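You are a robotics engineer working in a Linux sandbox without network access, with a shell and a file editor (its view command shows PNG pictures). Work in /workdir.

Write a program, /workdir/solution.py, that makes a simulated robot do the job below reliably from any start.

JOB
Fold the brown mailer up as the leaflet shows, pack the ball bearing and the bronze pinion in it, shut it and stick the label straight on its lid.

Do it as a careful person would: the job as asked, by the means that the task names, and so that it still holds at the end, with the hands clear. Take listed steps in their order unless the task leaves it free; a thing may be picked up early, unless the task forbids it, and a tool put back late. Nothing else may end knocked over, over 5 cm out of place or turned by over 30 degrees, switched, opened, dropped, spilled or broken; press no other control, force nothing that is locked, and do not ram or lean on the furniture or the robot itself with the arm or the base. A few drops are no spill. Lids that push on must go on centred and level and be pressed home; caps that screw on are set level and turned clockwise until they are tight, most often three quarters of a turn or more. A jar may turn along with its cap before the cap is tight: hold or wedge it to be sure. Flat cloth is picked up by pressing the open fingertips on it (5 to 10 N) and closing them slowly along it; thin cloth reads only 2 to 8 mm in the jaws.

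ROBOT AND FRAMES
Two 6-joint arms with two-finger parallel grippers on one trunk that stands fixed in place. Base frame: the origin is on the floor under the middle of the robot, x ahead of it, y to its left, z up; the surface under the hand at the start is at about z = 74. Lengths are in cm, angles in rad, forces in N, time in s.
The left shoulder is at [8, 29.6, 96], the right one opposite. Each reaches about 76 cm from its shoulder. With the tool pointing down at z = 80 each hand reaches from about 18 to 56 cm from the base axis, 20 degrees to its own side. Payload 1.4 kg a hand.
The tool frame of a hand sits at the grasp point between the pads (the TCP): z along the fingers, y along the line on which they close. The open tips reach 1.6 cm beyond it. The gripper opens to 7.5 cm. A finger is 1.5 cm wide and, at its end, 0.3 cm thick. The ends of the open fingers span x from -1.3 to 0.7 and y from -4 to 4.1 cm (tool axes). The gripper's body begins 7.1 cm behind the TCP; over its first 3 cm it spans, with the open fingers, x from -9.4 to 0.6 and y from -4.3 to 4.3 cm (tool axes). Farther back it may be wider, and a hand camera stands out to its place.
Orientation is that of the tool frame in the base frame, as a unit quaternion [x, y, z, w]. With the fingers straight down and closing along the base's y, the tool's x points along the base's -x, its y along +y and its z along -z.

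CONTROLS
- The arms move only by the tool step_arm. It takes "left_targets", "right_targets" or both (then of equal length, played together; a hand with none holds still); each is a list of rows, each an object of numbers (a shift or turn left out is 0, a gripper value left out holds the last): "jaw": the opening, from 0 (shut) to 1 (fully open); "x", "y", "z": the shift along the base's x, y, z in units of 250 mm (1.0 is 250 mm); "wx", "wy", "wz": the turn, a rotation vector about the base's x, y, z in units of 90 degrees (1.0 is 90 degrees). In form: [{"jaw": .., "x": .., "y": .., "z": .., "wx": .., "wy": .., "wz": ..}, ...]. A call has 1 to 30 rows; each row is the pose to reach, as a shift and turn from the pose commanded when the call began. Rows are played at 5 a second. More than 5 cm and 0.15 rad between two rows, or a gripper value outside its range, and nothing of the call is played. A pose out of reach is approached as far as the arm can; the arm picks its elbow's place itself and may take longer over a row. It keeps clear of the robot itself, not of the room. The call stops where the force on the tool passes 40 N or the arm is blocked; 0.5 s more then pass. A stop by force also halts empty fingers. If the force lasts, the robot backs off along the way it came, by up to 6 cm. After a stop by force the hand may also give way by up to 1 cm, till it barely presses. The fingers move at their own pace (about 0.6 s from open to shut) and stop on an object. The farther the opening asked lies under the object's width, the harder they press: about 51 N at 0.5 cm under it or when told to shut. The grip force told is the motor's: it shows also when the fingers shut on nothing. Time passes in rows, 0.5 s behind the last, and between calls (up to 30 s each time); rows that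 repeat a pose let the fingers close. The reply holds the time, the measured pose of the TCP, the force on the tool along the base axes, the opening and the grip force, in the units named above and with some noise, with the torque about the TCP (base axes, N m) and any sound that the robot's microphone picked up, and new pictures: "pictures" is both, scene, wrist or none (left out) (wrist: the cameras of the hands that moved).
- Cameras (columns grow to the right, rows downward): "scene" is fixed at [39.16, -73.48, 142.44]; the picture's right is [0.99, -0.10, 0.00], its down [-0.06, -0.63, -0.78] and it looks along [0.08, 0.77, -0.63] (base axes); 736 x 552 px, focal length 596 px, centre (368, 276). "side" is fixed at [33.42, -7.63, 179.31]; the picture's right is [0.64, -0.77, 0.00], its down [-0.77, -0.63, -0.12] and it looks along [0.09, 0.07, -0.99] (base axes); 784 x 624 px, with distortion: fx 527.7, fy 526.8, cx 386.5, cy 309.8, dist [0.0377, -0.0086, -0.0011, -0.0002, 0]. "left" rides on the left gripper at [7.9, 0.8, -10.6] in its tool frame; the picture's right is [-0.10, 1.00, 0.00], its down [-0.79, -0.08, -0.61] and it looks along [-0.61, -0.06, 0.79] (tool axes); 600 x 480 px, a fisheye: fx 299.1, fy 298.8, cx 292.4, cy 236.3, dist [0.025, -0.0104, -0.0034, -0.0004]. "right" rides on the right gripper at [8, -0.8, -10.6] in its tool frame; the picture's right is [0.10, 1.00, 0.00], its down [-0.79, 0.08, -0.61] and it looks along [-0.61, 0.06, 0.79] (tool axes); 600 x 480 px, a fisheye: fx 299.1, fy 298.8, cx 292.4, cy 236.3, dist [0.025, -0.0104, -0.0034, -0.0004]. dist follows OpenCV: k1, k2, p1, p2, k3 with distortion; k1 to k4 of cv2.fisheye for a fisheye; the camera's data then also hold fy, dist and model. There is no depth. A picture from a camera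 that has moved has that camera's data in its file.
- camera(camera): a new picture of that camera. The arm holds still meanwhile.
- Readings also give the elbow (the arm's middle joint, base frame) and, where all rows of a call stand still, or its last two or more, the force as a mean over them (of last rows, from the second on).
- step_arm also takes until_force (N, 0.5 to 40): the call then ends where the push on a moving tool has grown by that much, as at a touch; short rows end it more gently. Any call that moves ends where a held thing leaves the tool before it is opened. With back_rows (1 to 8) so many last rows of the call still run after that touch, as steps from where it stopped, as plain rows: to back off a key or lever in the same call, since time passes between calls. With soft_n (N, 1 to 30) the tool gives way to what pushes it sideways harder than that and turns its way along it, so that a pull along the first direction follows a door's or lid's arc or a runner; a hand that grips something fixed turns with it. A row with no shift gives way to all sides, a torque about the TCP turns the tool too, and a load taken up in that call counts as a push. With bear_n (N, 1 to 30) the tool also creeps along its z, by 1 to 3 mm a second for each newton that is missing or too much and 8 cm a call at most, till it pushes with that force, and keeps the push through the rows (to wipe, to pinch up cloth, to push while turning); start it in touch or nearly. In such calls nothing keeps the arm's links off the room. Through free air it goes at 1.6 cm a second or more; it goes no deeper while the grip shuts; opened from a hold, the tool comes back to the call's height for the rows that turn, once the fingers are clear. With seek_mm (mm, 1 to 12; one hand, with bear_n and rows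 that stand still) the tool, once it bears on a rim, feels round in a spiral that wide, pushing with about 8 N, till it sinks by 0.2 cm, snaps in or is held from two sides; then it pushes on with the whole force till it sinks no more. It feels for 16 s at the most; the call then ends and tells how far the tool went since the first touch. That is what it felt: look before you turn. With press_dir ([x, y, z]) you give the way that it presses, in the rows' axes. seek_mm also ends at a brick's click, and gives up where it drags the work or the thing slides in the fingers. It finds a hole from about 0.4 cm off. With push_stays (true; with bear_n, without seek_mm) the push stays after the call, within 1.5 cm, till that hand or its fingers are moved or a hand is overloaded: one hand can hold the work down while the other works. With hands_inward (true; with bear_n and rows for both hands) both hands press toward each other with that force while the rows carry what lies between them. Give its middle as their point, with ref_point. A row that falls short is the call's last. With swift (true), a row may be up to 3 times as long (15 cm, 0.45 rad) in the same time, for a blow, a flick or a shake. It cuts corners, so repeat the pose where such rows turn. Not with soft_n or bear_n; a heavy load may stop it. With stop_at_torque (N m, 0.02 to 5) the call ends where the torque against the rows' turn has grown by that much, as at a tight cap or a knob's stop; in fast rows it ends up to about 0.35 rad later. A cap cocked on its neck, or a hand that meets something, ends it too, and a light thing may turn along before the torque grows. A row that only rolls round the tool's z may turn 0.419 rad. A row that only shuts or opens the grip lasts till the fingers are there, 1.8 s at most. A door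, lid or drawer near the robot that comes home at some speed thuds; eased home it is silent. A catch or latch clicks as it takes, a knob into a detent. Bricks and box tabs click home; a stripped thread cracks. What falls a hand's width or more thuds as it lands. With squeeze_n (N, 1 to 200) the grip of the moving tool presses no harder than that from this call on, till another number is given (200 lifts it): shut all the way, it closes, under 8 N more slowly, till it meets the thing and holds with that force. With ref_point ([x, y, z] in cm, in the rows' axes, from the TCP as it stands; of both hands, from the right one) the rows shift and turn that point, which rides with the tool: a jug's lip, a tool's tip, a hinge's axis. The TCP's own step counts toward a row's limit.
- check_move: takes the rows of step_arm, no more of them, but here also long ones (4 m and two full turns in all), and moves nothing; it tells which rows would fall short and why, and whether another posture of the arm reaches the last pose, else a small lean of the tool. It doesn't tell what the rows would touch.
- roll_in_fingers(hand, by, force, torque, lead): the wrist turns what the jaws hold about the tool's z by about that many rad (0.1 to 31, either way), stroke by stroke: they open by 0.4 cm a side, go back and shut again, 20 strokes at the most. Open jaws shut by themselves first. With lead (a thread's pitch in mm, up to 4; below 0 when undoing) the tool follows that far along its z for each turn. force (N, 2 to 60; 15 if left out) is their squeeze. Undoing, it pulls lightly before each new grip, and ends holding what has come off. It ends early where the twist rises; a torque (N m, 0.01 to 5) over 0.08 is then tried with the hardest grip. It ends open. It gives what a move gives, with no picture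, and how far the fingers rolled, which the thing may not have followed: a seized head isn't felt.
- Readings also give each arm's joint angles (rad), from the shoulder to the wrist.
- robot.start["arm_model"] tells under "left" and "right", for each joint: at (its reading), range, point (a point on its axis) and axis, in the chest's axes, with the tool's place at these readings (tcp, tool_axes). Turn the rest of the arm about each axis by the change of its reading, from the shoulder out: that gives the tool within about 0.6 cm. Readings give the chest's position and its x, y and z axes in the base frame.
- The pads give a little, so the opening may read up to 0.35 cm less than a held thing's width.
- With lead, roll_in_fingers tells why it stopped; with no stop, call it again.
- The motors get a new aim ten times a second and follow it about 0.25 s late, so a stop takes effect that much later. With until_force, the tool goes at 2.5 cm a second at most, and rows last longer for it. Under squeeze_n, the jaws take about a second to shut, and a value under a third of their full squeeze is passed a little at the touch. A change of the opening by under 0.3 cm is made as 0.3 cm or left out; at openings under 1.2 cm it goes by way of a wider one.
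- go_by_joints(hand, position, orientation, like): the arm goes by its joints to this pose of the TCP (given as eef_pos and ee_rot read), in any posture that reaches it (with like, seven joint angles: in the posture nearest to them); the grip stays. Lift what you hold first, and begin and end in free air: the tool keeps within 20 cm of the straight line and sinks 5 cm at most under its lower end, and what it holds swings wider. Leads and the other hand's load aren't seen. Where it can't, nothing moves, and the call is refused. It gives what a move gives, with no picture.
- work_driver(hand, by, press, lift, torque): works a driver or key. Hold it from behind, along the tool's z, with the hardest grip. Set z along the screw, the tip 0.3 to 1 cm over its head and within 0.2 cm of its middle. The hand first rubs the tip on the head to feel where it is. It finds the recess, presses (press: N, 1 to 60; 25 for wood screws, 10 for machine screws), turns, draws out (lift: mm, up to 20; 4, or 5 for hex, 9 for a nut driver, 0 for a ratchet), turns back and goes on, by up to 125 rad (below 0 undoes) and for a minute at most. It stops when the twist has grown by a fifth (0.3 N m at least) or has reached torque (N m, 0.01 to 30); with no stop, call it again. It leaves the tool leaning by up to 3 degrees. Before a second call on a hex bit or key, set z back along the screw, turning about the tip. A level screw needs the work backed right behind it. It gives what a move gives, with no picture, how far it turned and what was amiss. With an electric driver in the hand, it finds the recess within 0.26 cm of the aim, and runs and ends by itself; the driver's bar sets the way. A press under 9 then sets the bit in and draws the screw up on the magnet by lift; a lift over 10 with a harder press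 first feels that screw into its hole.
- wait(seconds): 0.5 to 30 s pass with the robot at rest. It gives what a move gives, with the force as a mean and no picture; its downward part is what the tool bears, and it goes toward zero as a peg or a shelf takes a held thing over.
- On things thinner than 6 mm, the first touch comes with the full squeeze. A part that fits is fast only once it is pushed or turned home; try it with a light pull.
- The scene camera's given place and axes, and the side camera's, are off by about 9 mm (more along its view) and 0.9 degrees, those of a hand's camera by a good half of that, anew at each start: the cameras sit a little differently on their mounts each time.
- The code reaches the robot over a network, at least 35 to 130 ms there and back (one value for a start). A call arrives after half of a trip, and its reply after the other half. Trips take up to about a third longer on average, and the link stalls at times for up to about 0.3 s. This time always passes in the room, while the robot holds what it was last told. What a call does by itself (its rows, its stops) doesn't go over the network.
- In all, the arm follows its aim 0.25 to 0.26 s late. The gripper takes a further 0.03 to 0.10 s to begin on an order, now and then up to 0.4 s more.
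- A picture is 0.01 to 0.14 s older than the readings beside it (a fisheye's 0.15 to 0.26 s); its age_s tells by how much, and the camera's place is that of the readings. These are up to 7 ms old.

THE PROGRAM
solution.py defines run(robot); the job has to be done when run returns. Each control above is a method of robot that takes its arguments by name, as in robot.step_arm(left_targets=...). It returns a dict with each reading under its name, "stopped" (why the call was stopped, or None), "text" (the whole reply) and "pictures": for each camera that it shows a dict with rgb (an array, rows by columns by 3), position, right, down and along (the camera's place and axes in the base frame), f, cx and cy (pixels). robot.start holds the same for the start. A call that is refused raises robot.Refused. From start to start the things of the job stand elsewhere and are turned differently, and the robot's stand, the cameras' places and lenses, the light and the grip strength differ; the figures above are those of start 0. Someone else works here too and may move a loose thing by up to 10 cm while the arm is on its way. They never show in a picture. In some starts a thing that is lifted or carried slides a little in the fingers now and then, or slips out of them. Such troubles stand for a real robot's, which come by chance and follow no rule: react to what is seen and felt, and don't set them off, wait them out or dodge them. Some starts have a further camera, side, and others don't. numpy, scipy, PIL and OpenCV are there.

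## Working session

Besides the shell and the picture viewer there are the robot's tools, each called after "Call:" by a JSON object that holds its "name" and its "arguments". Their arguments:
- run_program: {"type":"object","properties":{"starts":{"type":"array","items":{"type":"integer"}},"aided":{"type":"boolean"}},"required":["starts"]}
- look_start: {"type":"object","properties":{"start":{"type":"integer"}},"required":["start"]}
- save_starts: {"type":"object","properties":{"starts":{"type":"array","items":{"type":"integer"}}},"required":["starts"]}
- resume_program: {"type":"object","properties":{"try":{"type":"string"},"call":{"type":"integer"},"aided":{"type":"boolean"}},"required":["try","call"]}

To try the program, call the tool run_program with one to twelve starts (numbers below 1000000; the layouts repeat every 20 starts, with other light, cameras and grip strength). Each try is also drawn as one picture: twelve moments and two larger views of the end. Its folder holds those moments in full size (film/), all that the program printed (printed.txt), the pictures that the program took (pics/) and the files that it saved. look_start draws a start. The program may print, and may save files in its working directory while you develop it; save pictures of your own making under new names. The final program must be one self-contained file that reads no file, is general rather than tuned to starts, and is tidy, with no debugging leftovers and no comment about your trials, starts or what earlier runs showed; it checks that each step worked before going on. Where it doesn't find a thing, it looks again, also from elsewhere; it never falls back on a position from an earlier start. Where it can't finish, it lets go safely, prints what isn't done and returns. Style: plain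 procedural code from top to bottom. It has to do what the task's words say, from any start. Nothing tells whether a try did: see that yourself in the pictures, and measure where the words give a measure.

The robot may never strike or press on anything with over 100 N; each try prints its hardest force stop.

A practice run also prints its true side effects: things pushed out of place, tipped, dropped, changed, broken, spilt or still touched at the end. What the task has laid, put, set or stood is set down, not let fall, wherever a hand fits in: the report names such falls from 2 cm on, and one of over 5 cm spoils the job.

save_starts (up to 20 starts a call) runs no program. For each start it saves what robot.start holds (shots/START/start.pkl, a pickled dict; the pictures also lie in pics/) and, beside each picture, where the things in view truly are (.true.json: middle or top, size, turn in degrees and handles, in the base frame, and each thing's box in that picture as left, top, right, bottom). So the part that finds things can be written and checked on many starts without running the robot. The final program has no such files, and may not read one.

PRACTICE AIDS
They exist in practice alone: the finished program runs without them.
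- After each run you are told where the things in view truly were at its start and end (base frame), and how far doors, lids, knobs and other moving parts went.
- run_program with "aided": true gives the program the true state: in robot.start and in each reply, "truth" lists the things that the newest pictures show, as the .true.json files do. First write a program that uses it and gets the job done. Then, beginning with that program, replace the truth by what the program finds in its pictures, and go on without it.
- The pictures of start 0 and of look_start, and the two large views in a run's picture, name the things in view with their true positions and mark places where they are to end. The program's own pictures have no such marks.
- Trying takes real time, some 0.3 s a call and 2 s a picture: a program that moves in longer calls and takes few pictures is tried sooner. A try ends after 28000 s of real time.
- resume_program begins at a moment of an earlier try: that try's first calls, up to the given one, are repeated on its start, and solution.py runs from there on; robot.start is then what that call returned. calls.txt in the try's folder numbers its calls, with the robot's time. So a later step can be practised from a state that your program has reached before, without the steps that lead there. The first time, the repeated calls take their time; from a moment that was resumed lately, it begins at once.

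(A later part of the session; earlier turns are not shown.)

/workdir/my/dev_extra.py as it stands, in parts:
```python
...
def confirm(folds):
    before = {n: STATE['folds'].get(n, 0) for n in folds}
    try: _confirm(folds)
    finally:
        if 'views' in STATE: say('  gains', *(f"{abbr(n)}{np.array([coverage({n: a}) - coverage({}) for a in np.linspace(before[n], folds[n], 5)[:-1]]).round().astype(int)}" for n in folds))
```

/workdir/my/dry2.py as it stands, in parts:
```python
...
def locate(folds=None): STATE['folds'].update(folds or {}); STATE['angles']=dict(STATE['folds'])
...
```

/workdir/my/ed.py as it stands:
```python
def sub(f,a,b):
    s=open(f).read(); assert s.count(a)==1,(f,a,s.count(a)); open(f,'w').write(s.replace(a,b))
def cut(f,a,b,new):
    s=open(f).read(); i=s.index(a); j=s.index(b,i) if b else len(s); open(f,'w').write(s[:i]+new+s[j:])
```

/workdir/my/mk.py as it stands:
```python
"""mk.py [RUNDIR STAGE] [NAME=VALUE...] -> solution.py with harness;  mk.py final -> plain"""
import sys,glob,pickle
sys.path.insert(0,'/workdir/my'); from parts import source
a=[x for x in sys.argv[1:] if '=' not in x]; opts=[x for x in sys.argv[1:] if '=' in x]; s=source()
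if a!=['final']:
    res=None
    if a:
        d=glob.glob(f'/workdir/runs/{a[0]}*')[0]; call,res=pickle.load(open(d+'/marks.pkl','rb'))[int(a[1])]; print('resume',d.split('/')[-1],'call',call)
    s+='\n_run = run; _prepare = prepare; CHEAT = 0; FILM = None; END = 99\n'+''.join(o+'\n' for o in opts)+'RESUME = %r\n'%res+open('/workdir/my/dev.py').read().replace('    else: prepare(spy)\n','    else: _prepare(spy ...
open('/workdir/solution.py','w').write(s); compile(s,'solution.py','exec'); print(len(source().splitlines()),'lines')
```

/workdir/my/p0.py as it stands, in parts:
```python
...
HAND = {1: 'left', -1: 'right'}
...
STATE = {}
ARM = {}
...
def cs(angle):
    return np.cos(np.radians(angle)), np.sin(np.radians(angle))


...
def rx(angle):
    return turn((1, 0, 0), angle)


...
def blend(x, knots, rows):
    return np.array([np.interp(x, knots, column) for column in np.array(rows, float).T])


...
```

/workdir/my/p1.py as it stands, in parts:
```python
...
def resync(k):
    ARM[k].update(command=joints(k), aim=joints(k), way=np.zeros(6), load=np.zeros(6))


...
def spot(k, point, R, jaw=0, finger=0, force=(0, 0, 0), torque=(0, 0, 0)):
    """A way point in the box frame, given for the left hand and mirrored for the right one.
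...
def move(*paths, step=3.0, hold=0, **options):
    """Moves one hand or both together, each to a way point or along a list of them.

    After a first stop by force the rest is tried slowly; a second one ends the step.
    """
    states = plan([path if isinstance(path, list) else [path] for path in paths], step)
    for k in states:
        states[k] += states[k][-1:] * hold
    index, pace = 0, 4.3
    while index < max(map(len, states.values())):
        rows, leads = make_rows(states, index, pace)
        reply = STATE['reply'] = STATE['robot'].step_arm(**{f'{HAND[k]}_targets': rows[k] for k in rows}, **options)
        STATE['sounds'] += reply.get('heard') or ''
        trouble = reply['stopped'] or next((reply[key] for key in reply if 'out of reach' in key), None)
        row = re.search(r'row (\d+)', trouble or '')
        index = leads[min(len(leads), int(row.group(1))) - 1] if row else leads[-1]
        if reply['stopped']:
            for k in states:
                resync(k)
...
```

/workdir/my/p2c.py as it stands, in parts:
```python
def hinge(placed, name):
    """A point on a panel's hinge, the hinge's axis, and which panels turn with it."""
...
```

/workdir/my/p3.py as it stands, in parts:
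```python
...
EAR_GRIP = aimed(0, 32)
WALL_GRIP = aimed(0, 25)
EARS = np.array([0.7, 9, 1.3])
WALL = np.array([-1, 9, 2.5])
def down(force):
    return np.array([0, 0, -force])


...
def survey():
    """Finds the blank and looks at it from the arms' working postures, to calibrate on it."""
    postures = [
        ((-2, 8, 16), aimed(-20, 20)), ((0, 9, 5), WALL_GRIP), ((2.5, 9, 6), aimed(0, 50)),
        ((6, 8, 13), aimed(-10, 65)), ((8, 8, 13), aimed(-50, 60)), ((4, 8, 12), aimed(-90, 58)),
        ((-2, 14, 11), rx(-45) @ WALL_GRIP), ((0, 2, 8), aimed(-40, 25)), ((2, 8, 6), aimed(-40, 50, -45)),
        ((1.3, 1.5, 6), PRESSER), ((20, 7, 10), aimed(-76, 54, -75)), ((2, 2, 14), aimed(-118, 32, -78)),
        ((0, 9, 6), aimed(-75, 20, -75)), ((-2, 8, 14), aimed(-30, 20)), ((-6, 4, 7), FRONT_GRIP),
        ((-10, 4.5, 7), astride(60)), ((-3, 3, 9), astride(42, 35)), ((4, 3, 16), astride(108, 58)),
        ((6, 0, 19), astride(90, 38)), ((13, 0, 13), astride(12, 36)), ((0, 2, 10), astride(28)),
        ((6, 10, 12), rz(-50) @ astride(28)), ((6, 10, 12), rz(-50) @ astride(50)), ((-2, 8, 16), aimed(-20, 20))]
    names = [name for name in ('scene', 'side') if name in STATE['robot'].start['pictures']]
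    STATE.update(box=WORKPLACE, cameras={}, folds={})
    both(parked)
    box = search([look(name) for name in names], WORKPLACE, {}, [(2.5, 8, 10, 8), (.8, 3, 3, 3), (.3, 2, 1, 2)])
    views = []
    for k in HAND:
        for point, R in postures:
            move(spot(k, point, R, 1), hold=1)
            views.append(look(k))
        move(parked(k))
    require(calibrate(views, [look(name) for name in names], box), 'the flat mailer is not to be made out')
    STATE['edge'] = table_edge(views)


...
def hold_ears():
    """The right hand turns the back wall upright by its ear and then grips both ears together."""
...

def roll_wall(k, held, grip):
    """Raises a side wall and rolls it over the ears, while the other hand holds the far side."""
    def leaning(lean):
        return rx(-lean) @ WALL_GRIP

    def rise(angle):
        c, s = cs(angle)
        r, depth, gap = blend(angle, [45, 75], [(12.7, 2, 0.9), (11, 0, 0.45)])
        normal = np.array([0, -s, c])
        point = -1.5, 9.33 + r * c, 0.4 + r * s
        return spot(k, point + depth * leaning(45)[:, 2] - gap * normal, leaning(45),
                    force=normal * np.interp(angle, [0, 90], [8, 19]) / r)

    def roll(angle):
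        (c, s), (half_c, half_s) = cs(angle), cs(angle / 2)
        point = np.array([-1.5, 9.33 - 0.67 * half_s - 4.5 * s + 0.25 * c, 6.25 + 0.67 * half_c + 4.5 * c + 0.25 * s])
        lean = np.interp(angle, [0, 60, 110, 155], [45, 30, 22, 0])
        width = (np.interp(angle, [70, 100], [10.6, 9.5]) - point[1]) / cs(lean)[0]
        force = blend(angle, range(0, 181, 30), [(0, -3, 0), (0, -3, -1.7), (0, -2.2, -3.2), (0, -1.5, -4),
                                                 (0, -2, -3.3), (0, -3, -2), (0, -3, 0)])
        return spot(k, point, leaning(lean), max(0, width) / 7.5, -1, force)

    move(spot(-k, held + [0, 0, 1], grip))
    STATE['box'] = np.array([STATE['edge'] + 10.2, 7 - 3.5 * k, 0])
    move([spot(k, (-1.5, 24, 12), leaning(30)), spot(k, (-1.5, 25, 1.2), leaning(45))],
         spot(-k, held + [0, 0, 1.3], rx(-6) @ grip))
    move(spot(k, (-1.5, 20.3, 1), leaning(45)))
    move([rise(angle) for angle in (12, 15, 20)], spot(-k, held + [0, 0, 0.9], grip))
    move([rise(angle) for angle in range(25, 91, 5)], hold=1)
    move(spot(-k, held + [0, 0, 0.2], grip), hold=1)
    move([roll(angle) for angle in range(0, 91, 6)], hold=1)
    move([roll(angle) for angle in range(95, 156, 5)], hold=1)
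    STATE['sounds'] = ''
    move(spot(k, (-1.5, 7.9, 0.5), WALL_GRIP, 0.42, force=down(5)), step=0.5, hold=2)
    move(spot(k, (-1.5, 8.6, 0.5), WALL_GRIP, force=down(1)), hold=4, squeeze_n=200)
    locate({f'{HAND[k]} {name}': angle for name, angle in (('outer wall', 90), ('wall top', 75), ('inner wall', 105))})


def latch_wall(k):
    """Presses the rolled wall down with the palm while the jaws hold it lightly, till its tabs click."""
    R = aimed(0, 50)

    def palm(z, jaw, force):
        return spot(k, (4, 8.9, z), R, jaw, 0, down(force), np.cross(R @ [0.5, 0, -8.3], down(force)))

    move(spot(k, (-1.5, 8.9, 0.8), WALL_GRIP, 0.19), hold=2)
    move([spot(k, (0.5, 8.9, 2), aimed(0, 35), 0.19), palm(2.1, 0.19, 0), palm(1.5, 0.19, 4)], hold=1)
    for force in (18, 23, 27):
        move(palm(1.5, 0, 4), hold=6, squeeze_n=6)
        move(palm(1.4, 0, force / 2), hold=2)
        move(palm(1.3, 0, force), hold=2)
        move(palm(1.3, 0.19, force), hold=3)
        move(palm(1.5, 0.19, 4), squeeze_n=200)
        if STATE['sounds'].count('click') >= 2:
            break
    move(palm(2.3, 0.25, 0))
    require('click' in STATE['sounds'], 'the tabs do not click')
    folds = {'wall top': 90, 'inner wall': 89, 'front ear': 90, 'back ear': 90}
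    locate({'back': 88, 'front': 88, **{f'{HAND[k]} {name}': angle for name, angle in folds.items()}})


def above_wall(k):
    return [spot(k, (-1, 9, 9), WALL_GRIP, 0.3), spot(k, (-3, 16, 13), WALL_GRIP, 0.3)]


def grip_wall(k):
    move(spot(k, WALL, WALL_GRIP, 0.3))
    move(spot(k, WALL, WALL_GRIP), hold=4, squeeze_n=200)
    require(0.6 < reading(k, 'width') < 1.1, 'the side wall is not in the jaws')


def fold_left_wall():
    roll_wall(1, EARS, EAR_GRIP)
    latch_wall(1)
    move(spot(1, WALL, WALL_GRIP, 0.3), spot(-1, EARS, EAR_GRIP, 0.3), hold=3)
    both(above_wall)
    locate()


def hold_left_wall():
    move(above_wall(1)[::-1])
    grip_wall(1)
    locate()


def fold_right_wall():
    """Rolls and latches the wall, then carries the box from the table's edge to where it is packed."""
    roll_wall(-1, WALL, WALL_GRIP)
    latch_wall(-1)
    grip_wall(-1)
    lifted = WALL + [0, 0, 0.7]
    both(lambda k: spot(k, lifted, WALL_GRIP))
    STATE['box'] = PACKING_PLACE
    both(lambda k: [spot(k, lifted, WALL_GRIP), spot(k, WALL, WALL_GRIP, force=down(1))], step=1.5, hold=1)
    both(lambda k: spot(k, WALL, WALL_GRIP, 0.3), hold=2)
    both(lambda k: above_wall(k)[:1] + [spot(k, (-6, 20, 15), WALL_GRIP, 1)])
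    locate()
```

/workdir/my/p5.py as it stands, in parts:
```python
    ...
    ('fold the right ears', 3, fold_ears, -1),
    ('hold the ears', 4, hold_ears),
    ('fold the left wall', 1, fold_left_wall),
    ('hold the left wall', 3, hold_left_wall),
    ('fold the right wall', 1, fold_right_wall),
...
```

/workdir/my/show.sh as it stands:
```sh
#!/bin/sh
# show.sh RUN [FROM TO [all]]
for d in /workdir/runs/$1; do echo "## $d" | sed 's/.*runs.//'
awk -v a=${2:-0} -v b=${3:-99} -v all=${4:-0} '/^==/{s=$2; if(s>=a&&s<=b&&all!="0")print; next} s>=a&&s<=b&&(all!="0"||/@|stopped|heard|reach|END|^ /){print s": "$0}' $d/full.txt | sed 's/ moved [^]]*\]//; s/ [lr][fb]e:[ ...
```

```bash
cd /workdir/my && sh show.sh '066_start11' 7 7 all; cat ../runs/066_start11/full.txt | cut -c1-260;  python3 mont.py 066_start11 'left|scene' -6: 3 0.7
```

```text
066_start11
== 7 fold the left wall @ 238
7: 239 r F[ 0 -1 -3] w0.22 g60 rtip[ 0.5 -9 2 ] z[ 29.5 -0 -48.8] [38.4 3.5 -4.8] t1 FR=87 rfe=88 lfe=87 BA=85 rbe=89 lbe=85 Z row1.2 riw1.3 low0.3 liw0.2
7: 240 l F[3 0 0] w3.01 g0 r F[ 1 4 -2] w0.22 g60 ltip[-1.5 14.6 16.1] z[ 15.6 -39.1 -38.4] rtip[ 0.6 -9.1 1.9] z[ 29.2 1.5 -48.9] [38.4 3.7 -4.8] t1 Z row1.2 riw1.1 low0
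7: 241 l F[0 0 2] w2.21 g0 r F[ 1 2 -1] w0.22 g60 ltip[-0.6 16.3 15.8] z[ 21.5 -36.2 -38.4] rtip[ 0.7 -9.1 2 ] z[ 29.5 2.3 -48.7] [38.3 3.6 -3.8] t2 Z row1.1 riw0.9 low0.
7: 242 l F[1 0 1] w1.51 g0 r F[ 2 3 -2] w0.22 g60 ltip[ 0.1 18 15.5] z[ 26 -31.4 -39.8] rtip[ 0.7 -9.1 2.1] z[ 29.3 3 -48.8] [38.5 3.5 -2.8] t3 Z row1.1 riw0.8 low0.3 liw
7: 243 l F[1 0 1] w0.82 g0 r F[ 1 2 -1] w0.22 g60 ltip[ 0.9 19.7 15.1] z[ 29.3 -25.5 -41.7] rtip[ 0.6 -9.1 2.1] z[ 29.1 4.1 -48.8] [38.6 3.3 -1.8] t4 Z row1.1 riw0.6 low0
7: 244 l F[-2 0 0] w0.0 g44 r F[ 1 2 -2] w0.22 g60 ltip[ 1.1 21.2 14.8] z[ 31 -18.8 -44 ] rtip[ 0.7 -9.1 2.2] z[ 29.1 5.6 -48.7] [38.8 3.3 -1.8] t5 Z row1.1 riw0.5 low0.3
7: 245 l F[ 0 -1 1] w0.0 g43 r F[ 1 2 -1] w0.22 g60 ltip[ 2.3 22.7 4.6] z[ 32.6 -29.1 -36.6] rtip[ 0.7 -9.1 2.2] z[ 29.1 5.6 -48.7] [38.8 3.3 -1.8] t5 Z row1.1 riw0.5 low
7: 246 l F[1 2 0] w0.0 g43 ltip[ 2 18.1 4.1] z[ 30.9 -30.1 -37.3] [38.8 2.8 -0.8] t5 rfe=90 rbe=90 Z row1.0 riw0.5 low3.1 liw3.6
7: 247 l F[ 0 1 -2] w0.0 g43 r F[-1 -2 0] w0.22 g60 ltip[ 3.3 17.5 5.9] z[ 31 -30.9 -36.6] rtip[ 0.4 -8.9 2 ] z[ 29.7 -0.3 -48.6] [38.8 3.3 0.2] t0 Z row1.2 riw1.3 low1.0
7: END [38.8 3.3 0.2] t0 
== 7 fold the left wall @ 238
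239 r F[ 0 -1 -3] w0.22 g60 rtip[ 0.5 -9   2 ] z[ 29.5  -0  -48.8] [38.4  3.5 -4.8] t1 FR=87 rfe=88 lfe=87 BA=85 rbe=89 lbe=85 Z row1.2 riw1.3 low0.3 liw0.2
240 l F[3 0 0] w3.01 g0 r F[ 1  4 -2] w0.22 g60 ltip[-1.5 14.6 16.1] z[ 15.6 -39.1 -38.4] rtip[ 0.6 -9.1  1.9] z[ 29.2   1.5 -48.9] [38.4  3.7 -4.8] t1  Z row1.2 riw1.1 low0.3 liw0.2
241 l F[0 0 2] w2.21 g0 r F[ 1  2 -1] w0.22 g60 ltip[-0.6 16.3 15.8] z[ 21.5 -36.2 -38.4] rtip[ 0.7 -9.1  2 ] z[ 29.5   2.3 -48.7] [38.3  3.6 -3.8] t2  Z row1.1 riw0.9 low0.3 liw0.2
242 l F[1 0 1] w1.51 g0 r F[ 2  3 -2] w0.22 g60 ltip[ 0.1 18  15.5] z[ 26  -31.4 -39.8] rtip[ 0.7 -9.1  2.1] z[ 29.3   3  -48.8] [38.5  3.5 -2.8] t3  Z row1.1 riw0.8 low0.3 liw2.7
243 l F[1 0 1] w0.82 g0 r F[ 1  2 -1] w0.22 g60 ltip[ 0.9 19.7 15.1] z[ 29.3 -25.5 -41.7] rtip[ 0.6 -9.1  2.1] z[ 29.1   4.1 -48.8] [38.6  3.3 -1.8] t4  Z row1.1 riw0.6 low0.3 liw3.4
244 l F[-2  0  0] w0.0 g44 r F[ 1  2 -2] w0.22 g60 ltip[ 1.1 21.2 14.8] z[ 31  -18.8 -44 ] rtip[ 0.7 -9.1  2.2] z[ 29.1   5.6 -48.7] [38.8  3.3 -1.8] t5  Z row1.1 riw0.5 low0.3 liw4.1
245 l F[ 0 -1  1] w0.0 g43 r F[ 1  2 -1] w0.22 g60 ltip[ 2.3 22.7  4.6] z[ 32.6 -29.1 -36.6] rtip[ 0.7 -9.1  2.2] z[ 29.1   5.6 -48.7] [38.8  3.3 -1.8] t5  Z row1.1 riw0.5 low3.4 liw4.1
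246 l F[1 2 0] w0.0 g43 ltip[ 2  18.1  4.1] z[ 30.9 -30.1 -37.3] [38.8  2.8 -0.8] t5 rfe=90 rbe=90 Z row1.0 riw0.5 low3.1 liw3.6
247 l F[ 0  1 -2] w0.0 g43 r F[-1 -2  0] w0.22 g60 ltip[ 3.3 17.5  5.9] z[ 31  -30.9 -36.6] rtip[ 0.4 -8.9  2 ] z[ 29.7  -0.3 -48.6] [38.8  3.3  0.2] t0  Z row1.2 riw1.3 low1.0 liw0.9
END [38.8  3.3  0.2] t0 
/workdir/runs/066_start11 17
(772, 1545, 3)
```

View /workdir/my/a.png

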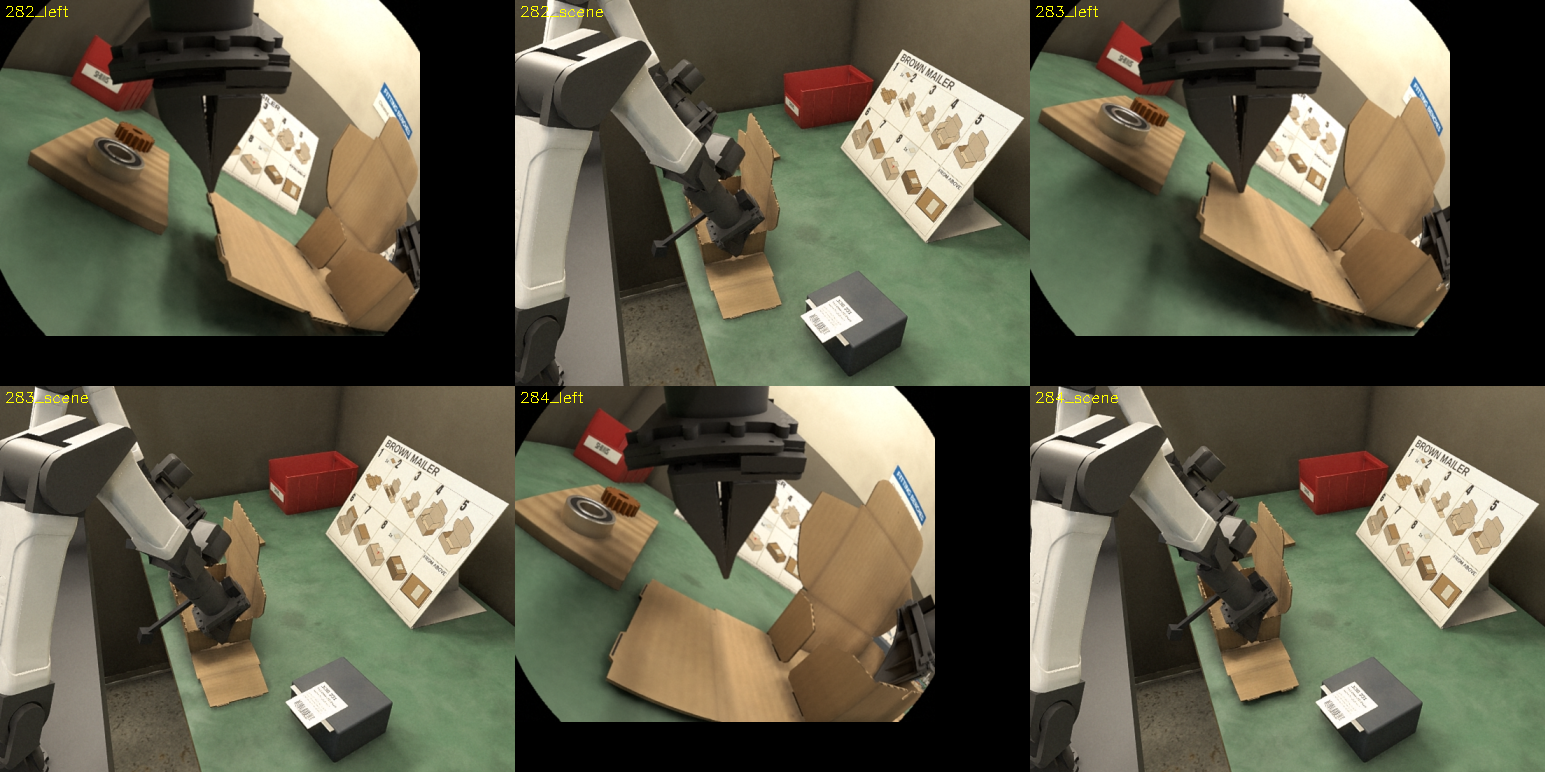

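```bash
cd /workdir/runs && grep -h -o 'stopped: .*' 06*/full.txt | sed 's/row [0-9]*/row N/' | sort | uniq -c | sort -rn | head; sed -n '226,231p' 064_start11/calls.txt | cut -c1-300
```

```text
      2 stopped: stopped in row N (right hand): the force on the tool passed its limit at 40 N (the readings are from after the stop); the commanded pose is now the measured one
      2 stopped: stopped in row N (left hand): the held thing left the tool; the commanded pose is now the measured one stopped in row 14 (left hand): the held thing left the tool; the commanded pose is now the measured one
      1 stopped: stopped in row N (right hand): the held thing left the tool; the commanded pose is now the measured one
      1 stopped: stopped in row N (left hand): the held thing left the tool; the commanded pose is now the measured one
      1 stopped: stopped in row N (left hand): the force on the tool passed its limit at 81 N (the readings are from after the s stops so far: 1, the hardest at 81 N stopped in row 2 (left hand): the force on the tool passed its limit at 81 N (the readings are from after the stop); the
      1 stopped: stopped in row N (left hand): the force on the tool passed its limit at 42 N (the readings are from after the s stops so far: 1, the hardest at 42 N stopped in row 5 (left hand): the force on the tool passed its limit at 42 N (the readings are from after the stop); the ltip[2.4 8.7 2.3] z[ 46.4  -1.7 -33.1] [37.4  3.2  0.9] t1 
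226 384.1 s step_arm
227 386.6 s step_arm
228 387.6 s step_arm
229 389.6 s step_arm
230 390.6 s step_arm
231 392.6 s step_arm
```

```bash
cd /workdir/my && python3 - <<'E'
from ed import *
sub('p1.py','''    After a first stop by force the rest is tried slowly; a second one ends the step.
''','''    A stop cancels the commands of both hands. After a first stop by force the rest is tried
    slowly; a second one ends the step.
''')
sub('p1.py','''    index, pace = 0, 4.3
    while index < max(map(len, states.values())):
''','''    index, pace, count = 0, 4.3, max(map(len, states.values()))
    while index < count:
''')
sub('p1.py','''            for k in states:
                resync(k)
            if 'until_force' in options:
                return
''','''            for k in HAND:
                states.setdefault(k, [dict(ARM[k])] * count)
                resync(k)
            options.pop('squeeze_n', None)
            if 'until_force' in options:
                return
''')
cut('p3.py','def roll_wall(k, held, grip):','def latch_wall','''def leaning(lean):
    return rx(-lean) @ WALL_GRIP


def raise_wall(k, held, grip):
    """The far hand holds the box and tips it, and a fingertip goes under a side wall and raises it."""
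    def rise(angle):
        c, s = cs(angle)
        r, depth, gap = blend(angle, [45, 75], [(12.7, 2, 0.9), (11, 0, 0.45)])
        normal = np.array([0, -s, c])
        point = -1.5, 9.33 + r * c, 0.4 + r * s
        return spot(k, point + depth * leaning(45)[:, 2] - gap * normal, leaning(45),
                    force=normal * np.interp(angle, [0, 90], [8, 19]) / r)

    move(spot(-k, held + [0, 0, 1], grip))
    STATE['box'] = np.array([STATE['edge'] + 10.2, 7 - 3.5 * k, 0])
    move([spot(k, (-1.5, 24, 12), leaning(30)), spot(k, (-1.5, 25, 1.2), leaning(45))],
         spot(-k, held + [0, 0, 1.3], rx(-6) @ grip))
    move(spot(k, (-1.5, 20.3, 1), leaning(45)))
    move([rise(angle) for angle in (12, 15, 20)], spot(-k, held + [0, 0, 0.9], grip))
    move([rise(angle) for angle in range(25, 91, 5)], hold=1)
    move(spot(-k, held + [0, 0, 0.2], grip), hold=1)
    confirm({f'{HAND[k]} outer wall': 88})


def roll_wall(k):
    """One finger rolls the raised wall over the ears, and the jaws squeeze it."""
    def roll(angle):
        (c, s), (half_c, half_s) = cs(angle), cs(angle / 2)
        point = np.array([-1.5, 9.33 - 0.67 * half_s - 4.5 * s + 0.25 * c, 6.25 + 0.67 * half_c + 4.5 * c + 0.25 * s])
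        lean = np.interp(angle, [0, 60, 110, 155], [45, 30, 22, 0])
        width = (np.interp(angle, [70, 100], [10.6, 9.5]) - point[1]) / cs(lean)[0]
        force = blend(angle, range(0, 181, 30), [(0, -3, 0), (0, -3, -1.7), (0, -2.2, -3.2), (0, -1.5, -4),
                                                 (0, -2, -3.3), (0, -3, -2), (0, -3, 0)])
        return spot(k, point, leaning(lean), max(0, width) / 7.5, -1, force)

    move([roll(angle) for angle in range(0, 91, 6)], hold=1)
    move([roll(angle) for angle in range(95, 156, 5)], hold=1)
    STATE['sounds'] = ''
    move(spot(k, (-1.5, 7.9, 0.5), WALL_GRIP, 0.42, force=down(5)), step=0.5, hold=2)
    move(spot(k, (-1.5, 8.6, 0.5), WALL_GRIP, force=down(1)), hold=4, squeeze_n=200)
    locate({f'{HAND[k]} {name}': angle for name, angle in (('outer wall', 90), ('wall top', 75), ('inner wall', 105))})


''')
cut('p3.py','def fold_left_wall():','    latch_wall(1)','''def raise_left_wall():
    hold_ears()
    raise_wall(1, EARS, EAR_GRIP)


def fold_left_wall():
    roll_wall(1)
''')
sub('p3.py','''def hold_left_wall():
    move(above_wall(1)[::-1])
    grip_wall(1)
    locate()
''','''def raise_right_wall():
    move(above_wall(1)[::-1])
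    grip_wall(1)
    locate()
    raise_wall(-1, WALL, WALL_GRIP)
''')
sub('p3.py','    roll_wall(-1, WALL, WALL_GRIP)\n','    roll_wall(-1)\n')
sub('p5.py',"('hold the ears', 4, hold_ears)","('raise the left wall', 4, raise_left_wall)")
sub('p5.py',"('hold the left wall', 3, hold_left_wall)","('raise the right wall', 3, raise_right_wall)")
E
python3 dry2.py 16 "usecal(16)"; python3 mk.py
```

```text
1 crease the back wall right table -6.5 58 plate
2 fold the front wall right table -3.9 64 plate
9 fold the right wall right table -0.0 161 plate
16 peel the label right feeder 0.6 232 fm row 0 [ 45.5 -32.2  82.9] [ 51.7 -27.6  77.7]
calls 254
1337 lines
```

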